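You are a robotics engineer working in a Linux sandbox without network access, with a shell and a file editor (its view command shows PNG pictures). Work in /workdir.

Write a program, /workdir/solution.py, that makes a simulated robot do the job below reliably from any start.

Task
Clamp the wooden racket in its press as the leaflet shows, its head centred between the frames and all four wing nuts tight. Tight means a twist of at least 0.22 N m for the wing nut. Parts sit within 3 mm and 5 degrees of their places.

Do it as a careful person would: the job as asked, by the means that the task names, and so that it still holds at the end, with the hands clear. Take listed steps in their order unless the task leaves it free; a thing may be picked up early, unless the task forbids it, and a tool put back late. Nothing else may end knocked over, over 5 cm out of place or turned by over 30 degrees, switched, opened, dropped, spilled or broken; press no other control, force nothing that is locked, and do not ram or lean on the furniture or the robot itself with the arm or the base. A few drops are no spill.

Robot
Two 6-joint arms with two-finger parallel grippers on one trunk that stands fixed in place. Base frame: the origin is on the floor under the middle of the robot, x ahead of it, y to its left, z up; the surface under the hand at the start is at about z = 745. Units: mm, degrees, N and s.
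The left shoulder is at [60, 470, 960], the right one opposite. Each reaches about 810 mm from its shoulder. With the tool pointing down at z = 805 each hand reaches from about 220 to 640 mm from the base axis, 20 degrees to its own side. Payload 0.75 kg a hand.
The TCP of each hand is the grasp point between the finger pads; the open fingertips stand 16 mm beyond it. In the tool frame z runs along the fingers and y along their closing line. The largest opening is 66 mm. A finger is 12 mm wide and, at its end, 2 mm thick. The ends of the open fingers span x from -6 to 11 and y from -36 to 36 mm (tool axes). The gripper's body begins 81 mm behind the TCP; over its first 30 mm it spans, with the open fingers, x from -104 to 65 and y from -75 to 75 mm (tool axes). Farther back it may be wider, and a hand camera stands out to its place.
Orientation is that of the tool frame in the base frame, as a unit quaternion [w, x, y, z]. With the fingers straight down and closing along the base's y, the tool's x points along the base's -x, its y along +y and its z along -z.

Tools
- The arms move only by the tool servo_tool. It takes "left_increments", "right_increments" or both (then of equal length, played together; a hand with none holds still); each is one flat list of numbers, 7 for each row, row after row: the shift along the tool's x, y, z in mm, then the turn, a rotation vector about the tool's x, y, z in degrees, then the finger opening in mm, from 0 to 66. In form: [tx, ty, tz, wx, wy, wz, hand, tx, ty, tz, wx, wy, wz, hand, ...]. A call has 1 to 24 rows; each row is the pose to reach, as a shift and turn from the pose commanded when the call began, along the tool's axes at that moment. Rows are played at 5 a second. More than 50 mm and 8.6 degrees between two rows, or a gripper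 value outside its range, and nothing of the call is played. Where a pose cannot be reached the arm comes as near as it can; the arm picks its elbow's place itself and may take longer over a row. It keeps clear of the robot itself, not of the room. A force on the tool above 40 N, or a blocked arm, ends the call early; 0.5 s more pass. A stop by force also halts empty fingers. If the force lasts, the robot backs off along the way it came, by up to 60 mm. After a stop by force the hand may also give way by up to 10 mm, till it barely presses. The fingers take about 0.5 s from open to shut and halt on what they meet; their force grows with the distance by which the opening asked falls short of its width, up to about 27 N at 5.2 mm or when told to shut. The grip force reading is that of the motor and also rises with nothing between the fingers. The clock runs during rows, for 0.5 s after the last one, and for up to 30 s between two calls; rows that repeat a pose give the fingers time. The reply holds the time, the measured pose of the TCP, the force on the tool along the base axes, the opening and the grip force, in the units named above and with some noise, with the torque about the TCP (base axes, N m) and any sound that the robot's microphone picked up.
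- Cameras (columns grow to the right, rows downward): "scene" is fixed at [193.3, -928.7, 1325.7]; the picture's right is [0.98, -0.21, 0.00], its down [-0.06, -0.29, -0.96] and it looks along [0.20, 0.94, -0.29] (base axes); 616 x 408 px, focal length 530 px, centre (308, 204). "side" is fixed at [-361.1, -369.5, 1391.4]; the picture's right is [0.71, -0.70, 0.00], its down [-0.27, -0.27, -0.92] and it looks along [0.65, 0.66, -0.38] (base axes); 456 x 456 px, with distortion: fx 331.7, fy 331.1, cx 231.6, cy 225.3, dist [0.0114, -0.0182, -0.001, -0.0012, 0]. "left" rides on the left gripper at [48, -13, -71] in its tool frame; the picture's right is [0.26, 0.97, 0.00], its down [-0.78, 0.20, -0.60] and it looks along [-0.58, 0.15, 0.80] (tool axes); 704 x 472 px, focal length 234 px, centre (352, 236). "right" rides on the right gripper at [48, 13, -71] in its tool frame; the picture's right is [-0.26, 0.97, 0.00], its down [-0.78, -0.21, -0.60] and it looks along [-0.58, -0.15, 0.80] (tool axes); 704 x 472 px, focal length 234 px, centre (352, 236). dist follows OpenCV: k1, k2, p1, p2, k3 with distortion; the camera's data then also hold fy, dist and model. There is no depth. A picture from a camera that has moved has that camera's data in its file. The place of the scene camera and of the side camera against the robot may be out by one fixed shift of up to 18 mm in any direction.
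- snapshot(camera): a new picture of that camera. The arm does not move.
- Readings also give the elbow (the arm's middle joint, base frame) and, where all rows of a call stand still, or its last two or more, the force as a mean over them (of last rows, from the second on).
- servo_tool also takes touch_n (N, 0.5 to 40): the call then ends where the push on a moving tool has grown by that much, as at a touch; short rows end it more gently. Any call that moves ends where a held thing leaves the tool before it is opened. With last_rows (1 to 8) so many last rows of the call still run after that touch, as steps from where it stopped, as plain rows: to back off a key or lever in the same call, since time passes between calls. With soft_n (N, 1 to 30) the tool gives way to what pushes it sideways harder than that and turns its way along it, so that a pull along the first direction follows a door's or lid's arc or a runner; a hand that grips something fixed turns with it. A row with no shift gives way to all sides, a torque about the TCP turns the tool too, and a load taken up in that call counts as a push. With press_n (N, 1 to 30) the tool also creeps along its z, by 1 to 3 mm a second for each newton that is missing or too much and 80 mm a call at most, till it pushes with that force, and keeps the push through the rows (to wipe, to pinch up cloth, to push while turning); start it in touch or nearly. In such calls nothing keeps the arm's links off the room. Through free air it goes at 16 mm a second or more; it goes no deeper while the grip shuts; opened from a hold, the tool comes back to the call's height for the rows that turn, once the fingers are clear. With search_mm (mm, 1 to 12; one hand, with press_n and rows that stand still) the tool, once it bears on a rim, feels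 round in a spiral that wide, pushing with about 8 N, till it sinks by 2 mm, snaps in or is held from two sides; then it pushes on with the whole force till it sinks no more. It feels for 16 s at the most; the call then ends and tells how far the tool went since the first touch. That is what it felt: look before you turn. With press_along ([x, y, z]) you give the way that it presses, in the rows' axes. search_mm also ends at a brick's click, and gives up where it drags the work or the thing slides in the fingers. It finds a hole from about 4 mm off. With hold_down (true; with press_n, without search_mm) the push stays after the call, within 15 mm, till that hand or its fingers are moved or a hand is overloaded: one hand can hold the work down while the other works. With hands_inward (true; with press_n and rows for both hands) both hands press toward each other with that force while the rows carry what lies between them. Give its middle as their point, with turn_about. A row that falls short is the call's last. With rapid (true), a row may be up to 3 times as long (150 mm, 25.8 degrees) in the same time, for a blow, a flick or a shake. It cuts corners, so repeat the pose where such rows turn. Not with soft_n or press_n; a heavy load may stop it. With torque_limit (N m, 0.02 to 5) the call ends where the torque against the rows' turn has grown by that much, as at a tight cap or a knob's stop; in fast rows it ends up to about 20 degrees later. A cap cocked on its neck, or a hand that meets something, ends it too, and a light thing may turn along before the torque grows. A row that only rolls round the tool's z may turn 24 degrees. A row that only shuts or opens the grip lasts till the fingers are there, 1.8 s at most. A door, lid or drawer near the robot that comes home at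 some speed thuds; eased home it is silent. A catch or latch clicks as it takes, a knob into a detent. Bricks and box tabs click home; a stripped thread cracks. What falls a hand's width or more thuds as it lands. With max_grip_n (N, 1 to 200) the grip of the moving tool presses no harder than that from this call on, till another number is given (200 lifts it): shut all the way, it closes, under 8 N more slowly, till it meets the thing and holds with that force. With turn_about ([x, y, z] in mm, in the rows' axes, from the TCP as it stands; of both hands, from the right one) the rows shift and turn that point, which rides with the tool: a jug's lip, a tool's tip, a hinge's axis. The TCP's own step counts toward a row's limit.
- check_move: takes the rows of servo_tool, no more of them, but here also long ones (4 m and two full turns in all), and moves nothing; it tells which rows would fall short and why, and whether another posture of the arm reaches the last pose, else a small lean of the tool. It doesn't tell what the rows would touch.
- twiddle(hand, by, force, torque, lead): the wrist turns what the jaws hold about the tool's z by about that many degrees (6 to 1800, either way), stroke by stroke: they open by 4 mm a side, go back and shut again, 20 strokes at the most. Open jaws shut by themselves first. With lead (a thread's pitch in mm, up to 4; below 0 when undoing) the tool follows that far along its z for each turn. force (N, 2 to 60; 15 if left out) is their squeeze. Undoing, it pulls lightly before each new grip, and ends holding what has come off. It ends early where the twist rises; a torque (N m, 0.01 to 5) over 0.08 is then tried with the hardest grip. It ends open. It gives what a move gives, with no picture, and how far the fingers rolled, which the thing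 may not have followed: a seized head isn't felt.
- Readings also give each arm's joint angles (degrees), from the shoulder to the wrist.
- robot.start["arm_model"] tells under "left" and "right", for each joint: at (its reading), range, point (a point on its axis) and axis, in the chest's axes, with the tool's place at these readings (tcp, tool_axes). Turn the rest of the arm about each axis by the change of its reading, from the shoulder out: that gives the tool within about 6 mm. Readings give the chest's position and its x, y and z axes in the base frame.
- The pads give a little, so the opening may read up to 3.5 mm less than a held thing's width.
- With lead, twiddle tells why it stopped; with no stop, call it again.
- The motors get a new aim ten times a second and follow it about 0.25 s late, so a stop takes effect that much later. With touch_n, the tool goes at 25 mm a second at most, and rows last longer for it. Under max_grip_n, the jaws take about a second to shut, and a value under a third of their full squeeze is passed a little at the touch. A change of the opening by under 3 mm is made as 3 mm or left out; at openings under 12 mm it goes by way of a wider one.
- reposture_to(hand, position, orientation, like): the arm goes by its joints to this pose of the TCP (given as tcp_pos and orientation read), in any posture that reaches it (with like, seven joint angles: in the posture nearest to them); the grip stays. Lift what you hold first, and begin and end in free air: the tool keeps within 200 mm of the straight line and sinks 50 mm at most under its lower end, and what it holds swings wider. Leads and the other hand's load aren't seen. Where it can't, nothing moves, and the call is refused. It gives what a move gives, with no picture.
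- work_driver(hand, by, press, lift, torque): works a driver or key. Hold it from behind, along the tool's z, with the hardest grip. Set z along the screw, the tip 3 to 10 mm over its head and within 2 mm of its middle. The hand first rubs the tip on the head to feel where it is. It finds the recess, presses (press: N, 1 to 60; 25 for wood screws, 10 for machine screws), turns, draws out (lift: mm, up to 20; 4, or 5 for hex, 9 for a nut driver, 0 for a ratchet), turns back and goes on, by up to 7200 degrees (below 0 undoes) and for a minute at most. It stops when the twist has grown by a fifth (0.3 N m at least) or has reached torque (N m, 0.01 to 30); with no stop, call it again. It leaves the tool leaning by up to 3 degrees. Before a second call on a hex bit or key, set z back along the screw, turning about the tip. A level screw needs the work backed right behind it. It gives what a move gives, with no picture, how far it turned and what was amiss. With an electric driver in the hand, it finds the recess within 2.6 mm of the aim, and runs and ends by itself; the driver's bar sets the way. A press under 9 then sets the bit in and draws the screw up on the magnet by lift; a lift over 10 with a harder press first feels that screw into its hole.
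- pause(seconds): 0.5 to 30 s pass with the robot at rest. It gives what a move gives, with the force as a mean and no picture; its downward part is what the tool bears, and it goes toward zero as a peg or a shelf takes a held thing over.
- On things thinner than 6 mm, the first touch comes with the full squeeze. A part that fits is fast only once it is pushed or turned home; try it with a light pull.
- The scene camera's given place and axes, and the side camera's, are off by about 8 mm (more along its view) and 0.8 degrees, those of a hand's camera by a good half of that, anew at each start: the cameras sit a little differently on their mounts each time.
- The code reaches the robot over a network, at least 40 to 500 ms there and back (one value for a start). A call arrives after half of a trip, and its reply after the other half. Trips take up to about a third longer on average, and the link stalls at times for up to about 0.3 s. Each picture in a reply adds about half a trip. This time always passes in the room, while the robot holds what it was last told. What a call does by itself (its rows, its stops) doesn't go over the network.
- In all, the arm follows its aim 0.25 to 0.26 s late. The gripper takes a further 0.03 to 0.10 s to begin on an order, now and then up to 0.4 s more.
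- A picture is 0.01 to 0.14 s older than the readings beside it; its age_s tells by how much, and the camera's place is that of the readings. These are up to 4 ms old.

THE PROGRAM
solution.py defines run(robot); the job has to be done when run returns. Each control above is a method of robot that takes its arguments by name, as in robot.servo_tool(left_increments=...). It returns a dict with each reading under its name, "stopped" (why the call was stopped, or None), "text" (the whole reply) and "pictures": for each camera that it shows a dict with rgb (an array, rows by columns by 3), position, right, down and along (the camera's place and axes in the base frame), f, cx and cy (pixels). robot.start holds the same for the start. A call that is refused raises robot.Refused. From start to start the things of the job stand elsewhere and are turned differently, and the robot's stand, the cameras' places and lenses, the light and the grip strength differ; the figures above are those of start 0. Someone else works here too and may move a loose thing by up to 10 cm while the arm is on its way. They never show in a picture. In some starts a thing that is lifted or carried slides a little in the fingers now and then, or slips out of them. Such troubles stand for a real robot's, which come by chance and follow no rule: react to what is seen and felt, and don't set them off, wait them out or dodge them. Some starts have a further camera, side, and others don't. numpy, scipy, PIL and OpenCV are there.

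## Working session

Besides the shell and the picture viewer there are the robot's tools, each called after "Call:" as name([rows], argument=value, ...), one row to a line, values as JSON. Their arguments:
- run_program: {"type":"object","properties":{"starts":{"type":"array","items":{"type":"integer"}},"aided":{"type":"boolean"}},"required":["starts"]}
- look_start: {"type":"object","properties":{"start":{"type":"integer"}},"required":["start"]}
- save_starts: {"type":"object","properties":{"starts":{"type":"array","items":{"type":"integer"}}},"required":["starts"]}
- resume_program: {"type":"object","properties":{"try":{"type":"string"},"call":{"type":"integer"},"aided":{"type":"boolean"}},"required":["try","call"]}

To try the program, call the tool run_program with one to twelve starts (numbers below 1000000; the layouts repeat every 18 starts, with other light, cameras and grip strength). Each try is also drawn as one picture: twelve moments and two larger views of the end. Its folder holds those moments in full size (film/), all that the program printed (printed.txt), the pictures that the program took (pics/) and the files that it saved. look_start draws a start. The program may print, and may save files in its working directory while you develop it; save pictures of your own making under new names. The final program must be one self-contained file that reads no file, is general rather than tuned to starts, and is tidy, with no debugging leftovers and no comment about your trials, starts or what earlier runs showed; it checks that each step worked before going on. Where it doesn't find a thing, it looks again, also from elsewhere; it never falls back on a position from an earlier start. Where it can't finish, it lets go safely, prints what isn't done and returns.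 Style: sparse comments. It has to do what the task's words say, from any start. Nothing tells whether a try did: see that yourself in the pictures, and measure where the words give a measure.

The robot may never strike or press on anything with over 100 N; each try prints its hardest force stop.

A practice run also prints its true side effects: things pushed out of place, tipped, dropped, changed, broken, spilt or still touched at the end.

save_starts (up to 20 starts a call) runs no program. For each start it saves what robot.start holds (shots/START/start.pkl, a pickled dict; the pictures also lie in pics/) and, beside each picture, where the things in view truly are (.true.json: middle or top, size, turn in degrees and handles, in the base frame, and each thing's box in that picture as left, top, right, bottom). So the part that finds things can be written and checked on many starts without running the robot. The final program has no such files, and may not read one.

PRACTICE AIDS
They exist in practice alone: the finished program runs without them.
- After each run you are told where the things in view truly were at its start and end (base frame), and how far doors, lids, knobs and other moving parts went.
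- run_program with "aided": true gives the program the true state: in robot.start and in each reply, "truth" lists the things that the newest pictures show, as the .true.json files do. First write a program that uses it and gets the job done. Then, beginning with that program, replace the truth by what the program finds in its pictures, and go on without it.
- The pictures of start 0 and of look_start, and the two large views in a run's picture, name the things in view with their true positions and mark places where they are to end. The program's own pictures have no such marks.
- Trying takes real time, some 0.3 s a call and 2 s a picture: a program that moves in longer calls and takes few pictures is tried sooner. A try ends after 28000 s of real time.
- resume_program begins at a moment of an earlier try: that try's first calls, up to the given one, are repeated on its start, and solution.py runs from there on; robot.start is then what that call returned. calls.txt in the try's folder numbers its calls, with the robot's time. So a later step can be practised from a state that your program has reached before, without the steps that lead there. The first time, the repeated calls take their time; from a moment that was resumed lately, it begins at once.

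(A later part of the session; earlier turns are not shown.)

```bash
cd /workdir && cat src/a_core.py src/d_survey.py src/dbg.py
```

```text
"""Clamps a racket in its press: spacers, racket, top frame, washers, wing nuts."""
import copy

import cv2
import numpy as np
from scipy.ndimage import gaussian_filter1d
from scipy.spatial.transform import Rotation

cv2.setNumThreads(1)

X, Y, Z = np.eye(3)
DOWN = np.diag([-1.0, 1.0, -1.0])
TABLE = 745.0
TIP = 16.0
PAD_X = 3.5
WIDE = 66.0


class Trouble(Exception):
    """A step that did not work out."""


def rot(vector):
    return cv2.Rodrigues(np.radians(np.asarray(vector, float)))[0]


def vec(matrix):
    return Rotation.from_matrix(matrix).as_rotvec(degrees=True)


def norm(v):
    return np.linalg.norm(v, axis=-1)


def unit(v):
    v = np.asarray(v, float)
    return v / (norm(v)[..., None] + 1e-12)


def heading(degrees):
    return rot(Z * degrees)[:, 0]


def bearing(v):
    return np.degrees(np.arctan2(v[1], v[0]))


def wrap(degrees, period=360.0):
    return (degrees + period / 2) % period - period / 2


def flat(v):
    return np.asarray(v, float) * [1, 1, 0]


def downward(yaw, lean=0.0):
    """Tool axes with the camera facing `yaw` and the fingers leaning that way by `lean`."""
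    return rot(Z * yaw) @ rot(-Y * lean) @ DOWN


def refine(residuals, x, sigma, scale, rounds=4, centre=0.0):
    """Robust Gauss-Newton with a Gaussian prior; gives the estimate and its spread."""
    x, sigma = np.array(x, float), np.asarray(sigma, float)
    for _ in range(rounds):
        r = residuals(x)
        jac = np.stack([(residuals(x + d) - r) * 1e3 for d in np.eye(len(x)) * 1e-3], 1)
        weighted = jac / (1 + (r / scale) ** 2)[:, None]
        info = weighted.T @ jac + np.diag(sigma ** -2.0)
        x -= np.linalg.solve(info, weighted.T @ r + (x - centre) / sigma ** 2)
    return x, np.sqrt(np.diag(np.linalg.inv(info)))


class Chain:
    """Kinematics of one arm, from the model that the robot gives."""
    USED = [0, 1, 3, 4, 5, 6]

    def __init__(self, model, chest, chest_axes):
        self.home = np.array(model["at"])[self.USED]
        self.low, self.high = np.array(model["range"])[self.USED].T
        self.axes = unit(np.array(model["axis"])[self.USED] @ chest_axes)
        self.points = np.array(model["point"])[self.USED] @ chest_axes + chest
        self.tcp = np.array(model["tcp"]) @ chest_axes + chest
        self.tool = Rotation.from_matrix((np.array(model["tool_axes"]) @ chest_axes).T).as_matrix()

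    def moved(self, shift, turn):
        """The same arm with its base shifted, and turned about the shoulder."""
        other, pivot = copy.copy(self), self.points[1]
        other.points, other.tcp = ((p - pivot) @ turn.T + pivot + shift for p in (self.points, self.tcp))
        other.axes, other.tool = self.axes @ turn.T, turn @ self.tool
        return other

    def links(self, q):
        axes, points, turn, shift = [], [], np.eye(3), np.zeros(3)
        for axis, point, angle in zip(self.axes, self.points, q - self.home):
            axes.append(turn @ axis)
            points.append(turn @ point + shift)
            turn = turn @ rot(axis * angle)
            shift = points[-1] - turn @ point
        return np.array(axes), np.array(points), turn @ self.tcp + shift, turn @ self.tool

    def pose(self, q):
        return self.links(q)[2:]

    def jacobian(self, q):
        axes, points, p, _ = self.links(q)
        return np.vstack([np.radians(np.cross(axes, p - points)).T, axes.T])

    def solve(self, p, R, q):
        """Joint angles for a pose, from the seed `q`; None if it is out of reach."""
        for _ in range(30):
            axes, points, at, turn = self.links(q)
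            miss = np.r_[p - at, vec(R @ turn.T)]
            if norm(miss) < 0.01:
                return q
            jac = np.vstack([np.radians(np.cross(axes, at - points)).T, axes.T])
            step = np.linalg.solve(jac.T @ jac + 1e-3 * np.eye(6), jac.T @ miss)
            q = q + step * min(1.0, 25 / np.abs(step).max())
        return None

    def loads(self, q):
        """Rough gravity moment on each joint."""
        axes, points, p, R = self.links(q)
        masses = np.array([(points[1] + points[2]) / 2, (points[2] + points[4]) / 2, p - 110 * R[:, 2]])
        return np.array([np.cross(masses[first:] - point, -Z).sum(0) @ axis
                         for first, axis, point in zip((0, 0, 1, 2, 2, 2), axes, points)]) / 100


class Arm:
    """One arm in true coordinates. Its moves allow for its calibration, sag and joint friction.

    `errors` holds joint offsets, joint give under load, the camera's shift and turn, the base's shift and turn.
    """
    FRICTION = np.array([0.13, 0.22, 0.2, 0.12, 0.18, 0.15])
    LOADED_FRICTION = np.array([0, 0.06, 0.035, 0, 0, 0])
    SLIGHT = np.array([0.025, 0.035, 0.04, 0.07, 0.07, 0.25])

    def __init__(self, robot, side):
        start = robot.start
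        self.robot, self.side = robot, side
        self.chain = Chain(start["arm_model"][side], np.array(start["chest position"]), np.array(start["chest axes"]))
        self.reply = start
        self.correct(np.zeros(24))
        self.mounts = []
        self.cast = None
        self.grip = WIDE
        self.lag = np.r_[0, -0.11, -0.1, np.zeros(9), np.ones(6)]
        self.doubt = np.diag(np.r_[np.zeros(6), 0, 0.03, 0.06, 0.3, 0.3, 0, [0.05] * 6, [0.2] * 6] ** 2)
        self.resync()

    def correct(self, errors):
        self.errors = errors
        self.true = self.chain.moved(errors[18:21], rot(errors[21:24]))
        self.shoulder = self.true.points[1]
        self.read(self.reply)

    def read(self, reply):
        self.reply = reply
        w, x, y, z = self.reading("orientation")
        self.told = self.reading("tcp_pos"), Rotation.from_quat([x, y, z, w]).as_matrix()
        rough = self.reading("joint angles")[Chain.USED]
        exact = self.chain.solve(*self.told, rough)
        self.q = exact if exact is not None and np.abs(exact - rough).max() < 1 else rough
        self.p, self.R = self.true.pose(self.q + self.bend(self.q))

    def reading(self, name):
        return np.array(self.reply[f"{self.side}_{name}"], float)

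    @property
    def opening(self):
        return float(self.reading("opening"))

    @property
    def tip(self):
        return self.p + self.R @ [PAD_X, 0, TIP]

    def bend(self, q):
        return self.errors[:6] + self.errors[6:12] * self.chain.loads(q)

    def joints(self, p, R, seed=None):
        """True joint angles for a pose, or None if it is not comfortably within reach."""
        chain = self.true
        wrist = p - 200 * R[:, 2]
        if not 230 < norm(wrist - self.shoulder) < 596:
            return None
        if seed is None:
            seed = np.array([0.0, 35, 80, 0, 65, 0])
            seed[0] = chain.home[0] + wrap(bearing(wrist - self.shoulder)
                                           - bearing(chain.points[4] - self.shoulder)) * chain.axes[0][2]
            seed[5] = vec(chain.pose(seed)[1].T @ R)[2] * np.sign(chain.axes[5] @ chain.tool[:, 2])
        q = chain.solve(p, R, seed)
        if q is None or (q < chain.low + 8).any() or (q > chain.high - 8).any() or q[4] < 12:
            return None
        return q

    def reaches(self, p, R, above=40):
        """Whether it can work at a pose, with room to come from above and to turn the wrist."""
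        q = self.joints(p, R)
        return q is not None and abs(q[5]) < 150 and q[4] > 20 and self.joints(p + Z * above, R, q) is not None

    def play(self, commands, **options):
        """Sends rows of commanded joint angles, as increments of the tool's pose."""
        for first in range(0, len(commands), 24):
            before, origin = (self.q, self.command), self.chain.pose(self.command)
            batch = commands[first:first + 24]
            rows = []
            for command in batch:
                p, R = self.chain.pose(command)
                rows += [*(p - origin[0]) @ origin[1], *vec(origin[1].T @ R), self.grip]
            self.read(self.robot.servo_tool(**{f"{self.side}_increments": [float(v) for v in rows]}, **options))
            dbg_call(self, batch, before)  #dbg
            if self.reply["stopped"] or "press_n" in options or "soft_n" in options:
                self.resync()
                return self.reply["stopped"]
            self.command = batch[-1]
        return None

    def trailing(self, q, way):
        """How the terms of `lag` (sag, drift, friction) make each joint trail its command."""
        loads = self.chain.loads(q)
        return np.c_[np.diag(loads), np.eye(6), np.diag(way * (self.FRICTION + self.LOADED_FRICTION * np.abs(loads)))]

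    def resync(self):
        """Where the robot has set the command itself, it is only known to be near the arm."""
        self.command, self.pivot = self.q + self.trailing(self.q, 0) @ self.lag, self.told[0]
        self.doubt[:6], self.doubt[:, :6] = 0, 0
        self.doubt[:6, :6] = np.diag(np.array([2.5, 2.5, 4, 0.8, 0.6, 0.4]) ** 2)

    def follow(self, path, hold=1, free=True, **options):
        """Runs through true joint angles, leading each joint by its sag and friction."""
        commands, command, at, start, way = [], self.command, self.q, self.q, np.zeros(6)
        for true in path:
            q = true - self.bend(true)
            moving = np.abs(q - at) > self.SLIGHT
            way, at = np.where(moving, np.sign(q - at), way), np.where(moving, q, at)
            command = np.where(moving, q + self.trailing(q, way) @ self.lag, command)
            commands.append(command)
        stopped = self.play(commands + commands[-1:] * hold, **options)
        drift = np.r_[[0.12] * 3, [0.012] * 3, np.zeros(6), [0.012] * 6, [0.005] * 6]
        self.doubt += np.diag((drift * (1 + 0.08 * norm((self.q - start)[1:5]))) ** 2)
        if free and hold and not stopped and way.any():
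            self.learn(way)
        return stopped

    def learn(self, way):
        """Kalman update of the commanded pose and of `lag` from how far the joints trail."""
        lever = np.eye(6)
        lever[:3, 3:] = np.radians(np.cross(np.eye(3), self.told[0] - self.pivot)).T
        slip = np.linalg.solve(self.chain.jacobian(self.command), lever)
        trailing, moved = self.trailing(self.q, way), way != 0
        h = np.c_[-slip, trailing][moved]
        noise = np.array([0.12, 0.2, 0.3, 0.15, 0.25, 0.15])[moved]
        gain = self.doubt @ h.T @ np.linalg.inv(h @ self.doubt @ h.T + np.diag(noise ** 2))
        surprise = (self.command - self.q - trailing @ self.lag)[moved]
        dbg_learn(self, way, surprise)  #dbg
        change = gain @ surprise
        self.command, self.lag = self.command + slip @ change[:6], self.lag + change[6:]
        self.doubt = self.doubt - gain @ h @ self.doubt

    def line(self, p, R, step):
        """Joint angles along a straight line of the TCP; the wrist turns the way its joints allow."""
        here = self.q + self.bend(self.q)
        near = norm(vec(R @ self.R.T)) < 40
        goal = self.joints(p, R, here) if near else None
        goal = self.joints(p, R) if goal is None else goal
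        if goal is None:
            raise Trouble(f"the {self.side} hand cannot reach {np.round(p)}")
        turns = [self.true.pose(here + (goal - here) * t)[1] for t in np.linspace(0, 1, 9)]
        turn = max(norm(vec(a @ b.T)) for a, b in zip(turns, turns[1:])) * 8
        count = int(np.ceil(max(norm(p - self.p) / step, turn / 6.5, 1e-3)))
        shares = np.arange(1, count + 1) / count
        shares = np.r_[shares[0] * 0.4, shares[:-1], 1 - shares[0] * np.array([0.3, 0.1, 0])]
        path = []
        for t in shares:
            between = here + (goal - here) * t
            q = self.true.solve(self.p + (p - self.p) * t, self.true.pose(between)[1], between)
            path.append(between if q is None else q)
        return path

    def move(self, p, R=None, step=36.0, **options):
        return self.follow(self.line(np.asarray(p, float), self.R if R is None else R, step), **options)

    def go(self, p, R=None, step=36.0, **options):
        stopped = self.move(p, R, step, **options)
        if stopped:
            raise Trouble(f"the {self.side} arm was stopped: {stopped}")

    def descend(self, p, R, within=1.0, height=1.3, tries=3, free=True):
        """Comes down to a pose, again from a little above while it misses."""
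        for above in (11, 5, 5, 5, 5)[:tries]:
            self.go(p + Z * above, R)
            self.go(p, R, 4, free=free)
            if norm(flat(self.p - p)) < within and abs(self.p[2] - p[2]) < height:
                break

    def roll(self, degrees, step=23.0, **options):
        """Turns the last joint alone, clockwise as the hand sees it."""
        way = np.r_[np.zeros(5), np.sign(self.chain.axes[5] @ self.chain.tool[:, 2])]
        angles = np.linspace(0, degrees, int(np.ceil(abs(degrees) / step)) + 1)[1:]
        return self.play([self.command + way * angle for angle in [*angles, degrees]], **options)

    def nudge(self, shift):
        self.play([self.command + np.linalg.solve(self.chain.jacobian(self.command), np.r_[shift, 0, 0, 0])] * 2)

    @property
    def twist(self):
        """The torque that the hand exerts clockwise about its axis."""
        return -self.reading("ft_torque") @ self.told[1][:, 2]

    def fingers(self, opening, hold=1, **options):
        self.grip = float(opening)
        self.play([self.command] * (1 + hold), **options)
        return self.opening

    def look(self):
        shot = Shot(self, self.robot.snapshot(camera=self.side)["pictures"][self.side])
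        dbg_shot(shot)  #dbg
        return shot


SAFE = 860.0
CARRY = 838.0
DROP = 9.0
STACK = 30.7
SEAT = STACK + Washer.height
CLEAR = 48.0
TIGHT = 0.31


def outward(arm, p):
    return bearing(p - arm.shoulder)


def leaned(arm, p, R, limit=36):
    """The given tool axes, leaned away from the shoulder as little as reach demands."""
    axis = np.cross(unit(flat(p - arm.shoulder)), Z)
    for lean in range(0, limit + 1, 4):
        if arm.joints(p, rot(axis * lean) @ R) is not None:
            return rot(axis * lean) @ R
    return R


def travel(arm, p, R, height=SAFE, step=36.0):
    """Up, across and down."""
    p = np.asarray(p, float)
    if norm(flat(p - arm.p)) > 40 or norm(vec(R @ arm.R.T)) > 25:
        if arm.p[2] < height - 8:
            above = flat(arm.p) + Z * height
            arm.go(above, leaned(arm, above, arm.R), step, hold=0)
        if p[2] < height - 8:
            above = flat(p) + Z * height
            arm.go(above, leaned(arm, above, R), step, hold=0)
    arm.go(p, R, step)


def park(arm):
    side = np.sign(arm.shoulder[1])
    travel(arm, [330, side * 400, 980], downward(0))


def view(arm, target, yaw, distance, lean=0.0, roll=0.0):
    """Takes a picture with the target clear of the fingers; None if the arm cannot get there."""
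    eye = np.array([48, -13 * np.sign(arm.shoulder[1]), -71])
    axis = np.cross(unit(flat(target - arm.shoulder)), Z)
    for extra in range(0, 45, 5):
        R = rot(axis * extra) @ downward(yaw, lean) @ rot(X * roll)
        p = target - R @ (eye + distance * unit([-0.27, -eye[1] / 200, 1]))
        if p[0] > 215 and p[2] > TABLE + 55 and arm.joints(p, R) is not None:
            travel(arm, p, R)
            return arm.look()
    return None


def sight(arm, thing, shot, yaws):
    """Places a thing from one picture of a calibrated arm; tells whether it shows there."""
    known = thing.place
    for place in thing.candidates([shot], yaws):
        thing.place = place
        if thing.track([shot], (14, 8, 4, 3), (15, 15, 5)) and thing.confirmed(shot):
            return True
    thing.place = known
    return False


def teach(arm, thing, first, place):
    """Calibrates an arm on views of a thing; gives the views if they agree."""
    thing.place = place
    arm.correct(np.zeros(24))
    middle = thing.pose()[0]
    ahead = outward(arm, middle)
    shots = [first]
    for yaw, distance, lean, roll, opening in ((0, 290, 0, 0, 66), (70, 270, -8, 8, 66), (35, 230, 10, -12, 44),
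                                               (-35, 300, 14, 10, 30), (-75, 260, -6, -8, 66), (0, 220, -10, 0, 66)):
        arm.grip = opening
        shot = view(arm, middle, ahead + yaw, distance, lean, roll)
        shots += [shot] if shot else []
    views = [(shot, thing) for shot in shots]
    calibrate(arm, [], shots, (16, 9, 5))
    for count in range(1, len(views) + 1):
        calibrate(arm, views[:count], shots[:4], (22, 12, 6) if count < 4 else (10, 5))
    scores = calibrate(arm, views, shots)
    dbg("teach", arm.side, thing.place, arm.errors, np.array(scores))  #dbg
    agree = len(views) > 4 and np.median(scores[:len(views)]) > 0.7 and np.median(scores[len(views):]) > 0.7
    return views if agree and thing.confirmed(shots[1]) else None


def acquaint(arm, thing, spots, yaws):
    """Looks over the table from one spot after another, and calibrates the arm on the thing once it shows."""
    for x, y, yaw in spots:
        arm.grip = WIDE
        arm.correct(np.zeros(24))
        travel(arm, [x, y, 1000], downward(yaw))
        shot = arm.look()
        for place in thing.candidates([shot], yaws):
            thing.place = place
            views = thing.confirmed(shot) and teach(arm, thing, shot, place)
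            if views:
                return views
    raise Trouble(f"the {thing.name} was not found")


def tie(arm, seen, place):
    """Shifts and turns an arm's coordinates so that what it saw at `seen` lies at `place`."""
    turn, errors = rot(Z * (place[2] - seen[2])), arm.errors.copy()
    errors[18:20] += (flat(place - arm.shoulder) - turn @ flat(seen - arm.shoulder))[:2]
    errors[21:24] = vec(turn @ rot(errors[21:24]))
    arm.correct(errors)


import pickle, os, time, traceback
np.set_printoptions(precision=2, suppress=True, linewidth=220)
LOG = []
VERBOSE = True
CALLS = [0]
def fmt(a):
    if isinstance(a, (float, np.floating)): return "%.2f" % a
    if isinstance(a, (list, tuple)): return "(" + " ".join(fmt(b) for b in a) + ")"
    return str(a)
def dbg(*a):
    if not os.getcwd().startswith("/workdir/runs"):
        return print(*[fmt(x) for x in a]) if VERBOSE else None
    with open("dbg.txt", "a") as f: print("[%d]" % CALLS[0], *[fmt(x) for x in a], file=f)
def dbg_call(arm, batch, before):
    LOG.append(dict(kind="call", n=CALLS[0], side=arm.side, cmd=batch[-1], q=arm.q, p=arm.p, R=arm.R, rows=len(batch), lag=arm.lag.copy(),
                    reply={k: v for k, v in arm.reply.items() if k not in ("pictures", "text") and (k.startswith(arm.side) or k in ("clock", "stopped"))}))
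def dbg_learn(arm, way, surprise):
    full = np.zeros(6); full[way != 0] = surprise
    LOG[-1].update(way=way, surprise=full, miss=-arm.chain.jacobian(arm.q) @ full)
def dbg_shot(shot):
    shot.n = CALLS[0]
    LOG.append(dict(kind="shot", n=CALLS[0], side=shot.arm.side, d={k: v for k, v in shot.__dict__.items() if k not in ("arm", "rgb", "clear")},
                    errors=shot.arm.errors.copy(), cast=shot.arm.cast, mounts=list(shot.arm.mounts)))
def dbg_save():
    pickle.dump(LOG, open("log.pkl", "wb"))
class Counting:
    def __init__(self, robot): self.robot, self.start, self.Refused = robot, robot.start, robot.Refused
    def __getattr__(self, name):
        def call(**k):
            CALLS[0] += 1
            r = getattr(self.robot, name)(**k)
            for line in r["text"].split("\n"):
                if not line.startswith(("left", "right", "clock", "chest", "taken")): dbg("TEXT", name, line[:300])
            return r
        return call
def checkpoint(job, name=""):
    robot = job.robot
    job.robot = job.left.robot = job.right.robot = None
    for arm in (job.left, job.right): arm.reply = {k: v for k, v in arm.reply.items() if k != "pictures"}
    import io
    class P(pickle.Pickler):
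        def persistent_id(self, o):
            if isinstance(o, type) and o.__module__ == Arm.__module__: return o.__name__
    with open("state_%d.pkl" % CALLS[0], "wb") as f: P(f).dump(job)
    job.robot = job.left.robot = job.right.robot = robot
    dbg("CHECKPOINT", name, "clock", max(job.left.reply["clock"], job.right.reply["clock"]), "cpu", time.process_time())
def restore(robot, path):
    class U(pickle.Unpickler):
        def persistent_load(self, name): return globals()[name]
    job = U(open(path, "rb")).load()
    job.robot = job.left.robot = job.right.robot = robot
    CALLS[0] = int(path.split("_")[-1][:-4])
    return job
```

```bash
cd /workdir && cat src/b_shot.py
```

```text
class Shot:
    """A picture from a hand camera, with the camera's true pose."""

    def __init__(self, arm, picture):
        self.arm, self.opening = arm, arm.opening
        self.rgb = cv2.GaussianBlur(picture["rgb"].astype(np.float32), (0, 0), 0.7)
        self.size = np.array(self.rgb.shape[1::-1])
        self.f, self.centre = picture["f"], np.array([picture["cx"], picture["cy"]]) - 0.5
        self.told = (np.array(picture["position"], float),
                     np.array([picture["right"], picture["down"], picture["along"]], float).T)
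        if len(arm.mounts) < 12:
            arm.mounts.append(np.c_[arm.told[1].T @ (self.told[0] - arm.told[0]), arm.told[1].T @ self.told[1]])
        self.links, self.loads = arm.chain.links(arm.q)[:2], arm.chain.loads(arm.q)
        self.update()
        if arm.cast is None:
            arm.cast = self.table_colour()
        self.rgb /= arm.cast

    def update(self):
        self.c, self.C = self.camera(self.arm.errors)
        self.clear = self.beside_fingers()

    def camera(self, errors):
        c, C = self.told
        c, C = c + C @ errors[12:15], C @ rot(errors[15:18])
        for axis, point, angle in list(zip(*self.links, errors[:6] + errors[6:12] * self.loads))[::-1]:
            turn = rot(axis * angle)
            c, C = point + turn @ (c - point), turn @ C
        turn, pivot = rot(errors[21:24]), self.links[1][1]
        return pivot + turn @ (c - pivot) + errors[18:21], turn @ C

    def mount(self, errors=None):
        """The camera's pose in the tool frame."""
        errors = self.arm.errors if errors is None else errors
        nominal = np.mean(self.arm.mounts, 0)
        return nominal[:, 0] + nominal[:, 1:] @ errors[12:15], nominal[:, 1:] @ rot(errors[15:18])

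    def tool(self):
        c, C = self.mount()
        R = self.C @ C.T
        return self.c - R @ c, R

    def project(self, points, camera=None):
        c, C = camera or (self.c, self.C)
        local = (points - c) @ C
        return local[..., :2] / np.maximum(local[..., 2:], 1e-3) * self.f + self.centre

    def ground(self, pixels, z):
        rays = np.concatenate([(pixels - self.centre) / self.f, np.ones_like(pixels[..., :1])], -1) @ self.C.T
        return self.c + rays * ((z - self.c[2]) / np.minimum(rays[..., 2:], -1e-3))

    def sample(self, image, pixels):
        uv = np.clip(pixels, -9, 4000).astype(np.float32).reshape(len(pixels), -1, 2)
        return cv2.remap(image, uv, None, cv2.INTER_LINEAR).reshape(pixels.shape[:-1] + image.shape[2:])

    def sees(self, pixels):
        return self.sample(self.clear, pixels) > 0.99

    def beside_fingers(self):
        mask = np.ones(self.rgb.shape[:2], np.float32)
        for side in (1, -1):
            corners = np.array([[-21, 5.5, -38], [-1.4, 0, TIP], [8.3, 0, TIP], [8.3, 2, TIP], [13, 12, -7]])
            uv = self.project((corners + [0, self.opening / 2, 0]) * [1, side, 1], self.mount())
            rim = uv[0] + (uv[0] - uv[1]) * 3
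            outline = [rim, *uv, uv[-1] + [side * 900, -60], [uv[-1][0] + side * 900, rim[1]]]
            cv2.fillPoly(mask, [np.int32(outline)], 0)
        return cv2.erode(mask, np.ones((5, 5) if self.arm.errors.any() else (25, 25)))

    def table_colour(self):
        pixels = np.mgrid[:self.size[0]:4, :self.size[1]:4].reshape(2, -1).T.astype(float)
        at = self.ground(pixels, TABLE)
        near = (norm(flat(at - self.c)) < 400) & (at[:, 0] > 250) & self.sees(pixels)
        colours = self.sample(self.rgb, pixels[near])
        colour = np.median(colours[colours[:, 2] > np.percentile(colours[:, 2], 55)], 0)
        return colour / 175

    def edges(self, outline, reach, kind, camera=None):
        """Where the picture shows each point of an outline (points, tangents, outward normals)."""
        points, tangents, normals = outline
        uv = self.project(points, camera)
        across = unit((self.project(points + tangents, camera) - uv) @ [[0, -1], [1, 0]])
        across *= np.sign(((self.project(points + normals, camera) - uv) * across).sum(1))[:, None]
        steps = np.arange(-reach - 4, reach + 4.1, 0.5)
        profile = self.sample(self.rgb, uv[:, None] + across[:, None] * steps[:, None])
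        signal, plausible = kind(profile, profile[:, 2:-14] + 4, profile[:, 14:-2] + 4)
        slope = gaussian_filter1d(signal, 1.4, axis=1, order=1)[:, 8:-8] * 2
        each = np.arange(len(uv))
        best = np.clip((slope * plausible).argmax(1), 1, slope.shape[1] - 2)
        a, b, c = (slope[each, best + k] for k in (-1, 0, 1))
        found = uv + across * (steps[8 + best] + 0.25 * (a - c) / np.minimum(a - 2 * b + c, -1e-6))[:, None]
        shown = self.sees(found) if camera is None else True
        shown &= ((found > 5) & (found < self.size - 6)).all(1)
        good = shown & plausible[each, best] & (b > 5) & (b >= np.maximum(a, c))
        return found, across, good, shown


def redness(rgb):
    return np.log(rgb[..., 0] / rgb[..., 1])


def warmth(rgb):
    return np.log(rgb[..., 0] / rgb[..., 2])


def wood_edge(profile, inside, outside):
    return profile[..., 2], (warmth(inside) > warmth(outside) + 0.15) & (redness(inside) > 0.1)


def felt_edge(profile, inside, outside):
    return profile[..., 0], (redness(inside) < -0.15) & (warmth(outside) > 0.1)


def rim_edge(profile, inside, outside):
    return profile[..., 2] - profile[..., 1], Racket.coloured(inside)


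def finger_edge(profile, inside, outside):
    return profile[..., 0], inside.max(-1) < 0.5 * outside.max(-1)


def segment(a, b, normal, count):
    a, b = np.array(a, float), np.array(b, float)
    points = a + np.linspace(0, 1, count)[:, None] * (b - a)
    return np.stack([points, np.tile(unit(b - a), (count, 1)), np.tile(normal, (count, 1))])


def box(a, b, z):
    """Points along a rectangle."""
    corners = np.array([[a, b, z], [-a, b, z], [-a, -b, z], [a, -b, z]])
    return np.concatenate([np.linspace(p, q, int(norm(p - q) / 4) + 2) for p, q in zip(corners, np.roll(corners, 1, 0))])


def finger_outline(opening, eye):
    lines = []
    for side in (1, -1):
        def on(*point):
            return (np.array(point) + [0, opening / 2, 0]) * [1, side, 1]
        lines.append(segment(on(-2.43, 0.27, 13.1), on(-14.12, 3.57, -18.9), [-1, -side / 2, 0], 24))
        lines.append(segment(on(8.92, 3.21, 13.1), on(12.15, 10.32, -2.9), [1, side / 2, 0], 16))
        if opening / 2 - eye[1] * side > 15:
            lines.append(segment(on(0.5, 0, TIP), on(6.5, 0, TIP), [0, -side, 1], 8))
    return np.concatenate(lines, 1)


def placed(outline, p, R):
    turned = outline @ R.T
    turned[0] += p
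    return turned


class Flat:
    """A flat thing of known outline; `place` is its x, y and yaw."""
    turns = np.arange(-44, 45, 4.0)

    def __init__(self, place=None, z=TABLE):
        self.place, self.z = place, z

    def pose(self, place=None):
        x, y, yaw = self.place if place is None else place
        return np.array([x, y, self.z]), rot(Z * yaw)

    def to_world(self, points):
        p, R = self.pose()
        return np.asarray(points, float) @ R.T + p

    def to_local(self, points):
        p, R = self.pose()
        return (points - p) @ R

    def match(self, shot, reach):
        """Edge points that this thing shows in a picture, and the share of those expected."""
        outline = self.outline(self.to_local(shot.c))
        found, across, good, shown = shot.edges(placed(outline, *self.pose()), reach, self.edge)
        return (outline[0][good], found[good], across[good]), good.sum() / max(shown.sum(), 1)

    def misfit(self, shot, match, place=None, camera=None):
        p, R = self.pose(place)
        points, found, across = match
        return ((shot.project(points @ R.T + p, camera) - found) * across).sum(1) + self.halo

    def track(self, shots, reaches=(10, 5, 3), spread=(8, 8, 3)):
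        """Refines the place from pictures; tells whether they bear it out."""
        start = self.place.copy()
        for reach in reaches:
            matches = [self.match(shot, reach) for shot in shots]
            if sum(len(m[0]) for m, _ in matches) < 25:
                self.place = start
                return False

            def residuals(place):
                return np.concatenate([self.misfit(s, m, place) for s, (m, _) in zip(shots, matches)])
            self.place, doubt = refine(residuals, self.place, spread, max(0.5, reach / 5), 3, start)
        share = np.mean(np.abs(residuals(self.place)) < 1.2) * np.mean([share for _, share in matches])
        dbg("track", type(self).__name__, self.place, self.place - start, share, doubt)  #dbg
        if share < 0.5:
            self.place = start
        return share >= 0.5

    def confirmed(self, shot):
        return True

    def candidates(self, shots, yaws):
        """Likely places, best first, from matching the thing's plan against a map of the table."""
        cell, corner = 4.0, np.array([0.0, -620.0])
        grid = np.dstack([*(np.mgrid[:260, :410] * cell + corner[:, None, None]), np.full((260, 410), self.z + 9)])
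        evidence, weight = np.zeros((2, 260, 410), np.float32)
        for shot in shots:
            uv = shot.project(grid)
            seen = shot.sees(uv) * (300 / norm(grid - shot.c)) ** 6
            evidence += seen * np.where(self.coloured(shot.sample(shot.rgb, uv) + 4), 1, -1)
            weight += seen
        evidence = evidence / (weight + 1e-3)
        plan = np.dstack([*(np.mgrid[-45:46, -45:46] * cell), np.zeros((91, 91))])
        scores = []
        for yaw in yaws:
            inside = self.covers(plan @ rot(Z * yaw)).astype(np.uint8)
            around = cv2.dilate(inside, np.ones((9, 9))) - inside
            template = np.float32(inside / inside.sum() - 0.7 * around / around.sum())
            scores.append(cv2.filter2D(evidence, -1, template, borderType=cv2.BORDER_CONSTANT) / 1.7)
        scores, found = np.array(scores), []
        while len(found) < 3 and scores.max() > 0.3:
            k, i, j = np.unravel_index(scores.argmax(), scores.shape)
            found.append(np.array([*grid[i, j, :2], yaws[k]]))
            dbg("candidate", type(self).__name__, found[-1], scores.max())  #dbg
            scores[:, norm(grid - grid[i, j]) < 170] = 0
        return found


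class Board(Flat):
    name = "fittings board"
    HALF = np.array([95.0, 112.5])
    FELT = np.array([89.4, 107.0])
    TOP = 9.0
    RAIL = 17.0
    edge = staticmethod(felt_edge)
    halo = -0.1

    def outline(self, eye):
        a, b = self.FELT
        sides = [segment([s * a, 4 - b, self.TOP], [s * a, b - 4, self.TOP], X * s, 50) for s in (1, -1)]
        ends = [segment([4 - a, s * b, self.TOP], [a - 4, s * b, self.TOP], Y * s, 42) for s in (1, -1)]
        return np.concatenate(sides + ends, 1)

    def covers(self, points):
        return (np.abs(points[..., :2]) < self.FELT).all(-1)

    def level(self, point):
        x, y = np.abs(point[:2])
        return self.RAIL if x < 5.5 and y < 101 else self.TOP if x < self.HALF[0] and y < self.HALF[1] else None

    def skyline(self):
        return np.concatenate([box(*self.HALF, self.TOP), box(*self.HALF, 4), box(5, 100, self.RAIL), box(2, 100, self.RAIL)])

    @staticmethod
    def coloured(rgb):
        return (redness(rgb) < -0.2) & (rgb[..., 1] > 1.08 * rgb[..., 2])


class Frame(Flat):
    """The studded frame. Its y axis points to the wide end."""
    name = "studded frame"
    STUDS = np.array([[98.0, 118, 0], [-98, 118, 0], [77, -118, 0], [-77, -118, 0]])
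    THICK = 10.0
    STUD_TOP = 46.0
    covered = False
    edge = staticmethod(wood_edge)
    halo = -0.1

    @staticmethod
    def middle(y):
        return 87.5 + y * 21 / 236

    def sides(self):
        mid = self.middle
        yield [-110, 133], [110, 133], Y
        yield [-89, -133], [89, -133], -Y
        yield [-78, 103], [78, 103], -Y
        yield [-60, -103], [60, -103], Y
        for s in (1, -1):
            yield [s * 113, 106], [s * 113, 130], X * s
            yield [s * 92, -106], [s * 92, -130], X * s
            for out in (1, -1):
                yield [s * (mid(-99) + 15.06 * out), -99], [s * (mid(99) + 15.06 * out), 99], unit([s, -0.089, 0]) * out

    def outline(self, eye):
        lines = []
        for a, b, normal in self.sides():
            facing = (eye[:2] - a) @ normal[:2] / eye[2]
            z = 0.75 if facing > 0 else self.THICK - 0.75
            if facing > 0.12 or not self.covered:
                lines.append(segment([*a, z], [*b, z], normal, int(norm(np.subtract(a, b)) / 4) + 2))
        return np.concatenate(lines, 1)

    def covers(self, points):
        x, y = np.abs(points[..., 0]), points[..., 1]
        return (np.abs(y) < 133) & (x < self.middle(y) + 15) & ((np.abs(y) > 103) | (x > self.middle(y) - 15))

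    def level(self, point):
        return self.THICK if self.covers(point) else None

    def rails(self):
        return np.concatenate([np.linspace([*a, self.THICK], [*b, self.THICK], 40) for a, b, _ in self.sides()])

    def skyline(self):
        return np.concatenate([self.rails()] + [self.STUDS + Z * z for z in range(16, 47, 5)])

    @staticmethod
    def coloured(rgb):
        return (redness(rgb) > 0.17) & (warmth(rgb) > 0.25)

    def barred(self, shot):
        """Whether wood runs across the frame's opening."""
        grid = np.dstack([*np.meshgrid(np.linspace(-45, 45, 10), np.linspace(-36, 36, 25)), np.full((25, 10), 20.0)])
        uv = shot.project(self.to_world(grid))
        seen = shot.sees(uv)
        wood = self.coloured(shot.sample(shot.rgb, uv) + 4) & seen
        return (wood.sum(1) / np.maximum(seen.sum(1), 4)).max() > 0.7

    def confirmed(self, shot):
        return self.barred(shot) == self.covered


class TopFrame(Frame):
    name = "top frame"
    BAR = np.array([98.0, 12.5, 28.0])
    turns = np.arange(-180, 180, 4.0)

    def level(self, point):
        return self.BAR[2] if (np.abs(point[:2]) < self.BAR[:2]).all() else super().level(point)

    def skyline(self):
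        return np.concatenate([self.rails(), box(*self.BAR), box(*self.BAR - 9 * Z)])

    def confirmed(self, shot):
        return self.barred(shot)

    def hides(self, points, eye):
        points, eye = self.to_local(points), self.to_local(eye)
        rays = (eye - points) / (eye - points)[:, 2:]
        return np.any([self.covers(points + rays * (z - points[:, 2:]) + margin)
                       for z in (0, self.THICK) for margin in circle(1.5, 0, 6)], 0)


class Racket(Flat):
    """Its origin is the middle of the head's underside, its y axis points away from the handle."""
    name = "racket"
    TUBE = np.array([3.83, 5.35])
    edge = staticmethod(rim_edge)
    halo = 0.0
    cover = None

    @staticmethod
    def radius(a):
        """From the head's middle to the middle of its rim, at an angle from the tip."""
        oval = 1 / np.hypot(np.sin(a) / 96.87, np.cos(a) / 124.84)
        return (oval + np.sin(2 * a) ** 2 * (3.33 + 2.42 * np.cos(a) + 1.75 * np.cos(2 * a))
                + 0.53 * np.sin(a) ** 2 * np.cos(a))

    def rim(self, a):
        return np.c_[self.radius(a) * np.sin(a), self.radius(a) * np.cos(a), np.full(len(a), self.TUBE[1])]

    def pose(self, place=None):
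        """Lying on the table, it is tipped by its thick handle."""
        p, R = super().pose(place)
        return (p + 0.9 * Z, R @ rot(-0.72 * X)) if self.z == TABLE else (p, R)

    def outline(self, eye):
        a = np.radians(np.arange(-154, 154.1, 0.7) if self.cover else np.arange(-146, 147, 2.5))
        rim = self.rim(a)
        tangents = unit(self.rim(a + 0.01) - self.rim(a - 0.01))
        lines = []
        for side in (1, -1):
            normals = side * unit(np.cross(tangents, rim - eye))
            stretched = normals * self.TUBE[[0, 0, 1]]
            lines.append(np.stack([rim + unit(stretched) * self.TUBE[[0, 0, 1]], tangents, normals]))
        lines = np.concatenate(lines, 1)
        return lines[:, ~self.cover.hides(self.to_world(lines[0]), self.to_world(eye))] if self.cover else lines

    def covers(self, points):
        return np.abs(norm(points[..., :2]) - self.radius(np.arctan2(points[..., 0], points[..., 1]))) < 4.5

    def level(self, point):
        return 6.0 if norm(point[:2]) < self.radius(np.arctan2(point[0], point[1])) else None

    def skyline(self):
        return np.concatenate([self.rim(np.radians(np.arange(0, 360, 2))) + 5 * Z, box(3, 110, 9) - 235 * Y,
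                               box(15, 90, 8) - 450 * Y, box(8, 90, 20) - 450 * Y])

    @staticmethod
    def coloured(rgb):
        return (np.abs(redness(rgb) - 0.27) < 0.16) & (warmth(rgb) > 0.4)


def calibrate(arm, views, finger_shots, reaches=(8, 4, 3)):
    """Finds the arm's errors from (shot, thing) views and its own fingers."""
    things = list(dict.fromkeys(thing for _, thing in views))
    sigma = np.r_[0.01, 1, 1, 3, 3, 4, [0.12] * 6, [4] * 3, [0.5] * 3, 0.01, 0.01, 3, 0.6, 0.6, 0.01,
                  [30, 30, 10] * len(things)]
    for reach in reaches:
        for shot in [shot for shot, _ in views] + finger_shots:
            shot.update()
        matches = [thing.match(shot, reach)[0] for shot, thing in views]
        tips = []
        for shot in finger_shots:
            outline = finger_outline(shot.opening, shot.mount()[0])
            found, across, good, _ = shot.edges(outline, reach, finger_edge, shot.mount())
            tips.append((shot, outline[0][good], found[good], across[good]))

        def misfits(x):
            places = dict(zip(things, x[24:].reshape(-1, 3)))
            return ([thing.misfit(shot, match, places[thing], shot.camera(x))
                     for (shot, thing), match in zip(views, matches)]
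                    + [((shot.project(points, shot.mount(x)) - found) * across).sum(1)
                       for shot, points, found, across in tips])
        start = np.concatenate([np.zeros(24)] + [thing.place for thing in things])
        x, _ = refine(lambda x: np.concatenate(misfits(x)), np.r_[arm.errors, start[24:]], sigma,
                      max(0.5, reach / 5), 3, start)
        arm.correct(x[:24])
        for thing, place in zip(things, x[24:].reshape(-1, 3)):
            thing.place = place
    for shot in [shot for shot, _ in views] + finger_shots:
        shot.update()
    return [int((np.abs(r) < 0.8).sum()) / max(len(r), 30) for r in misfits(x)]
```

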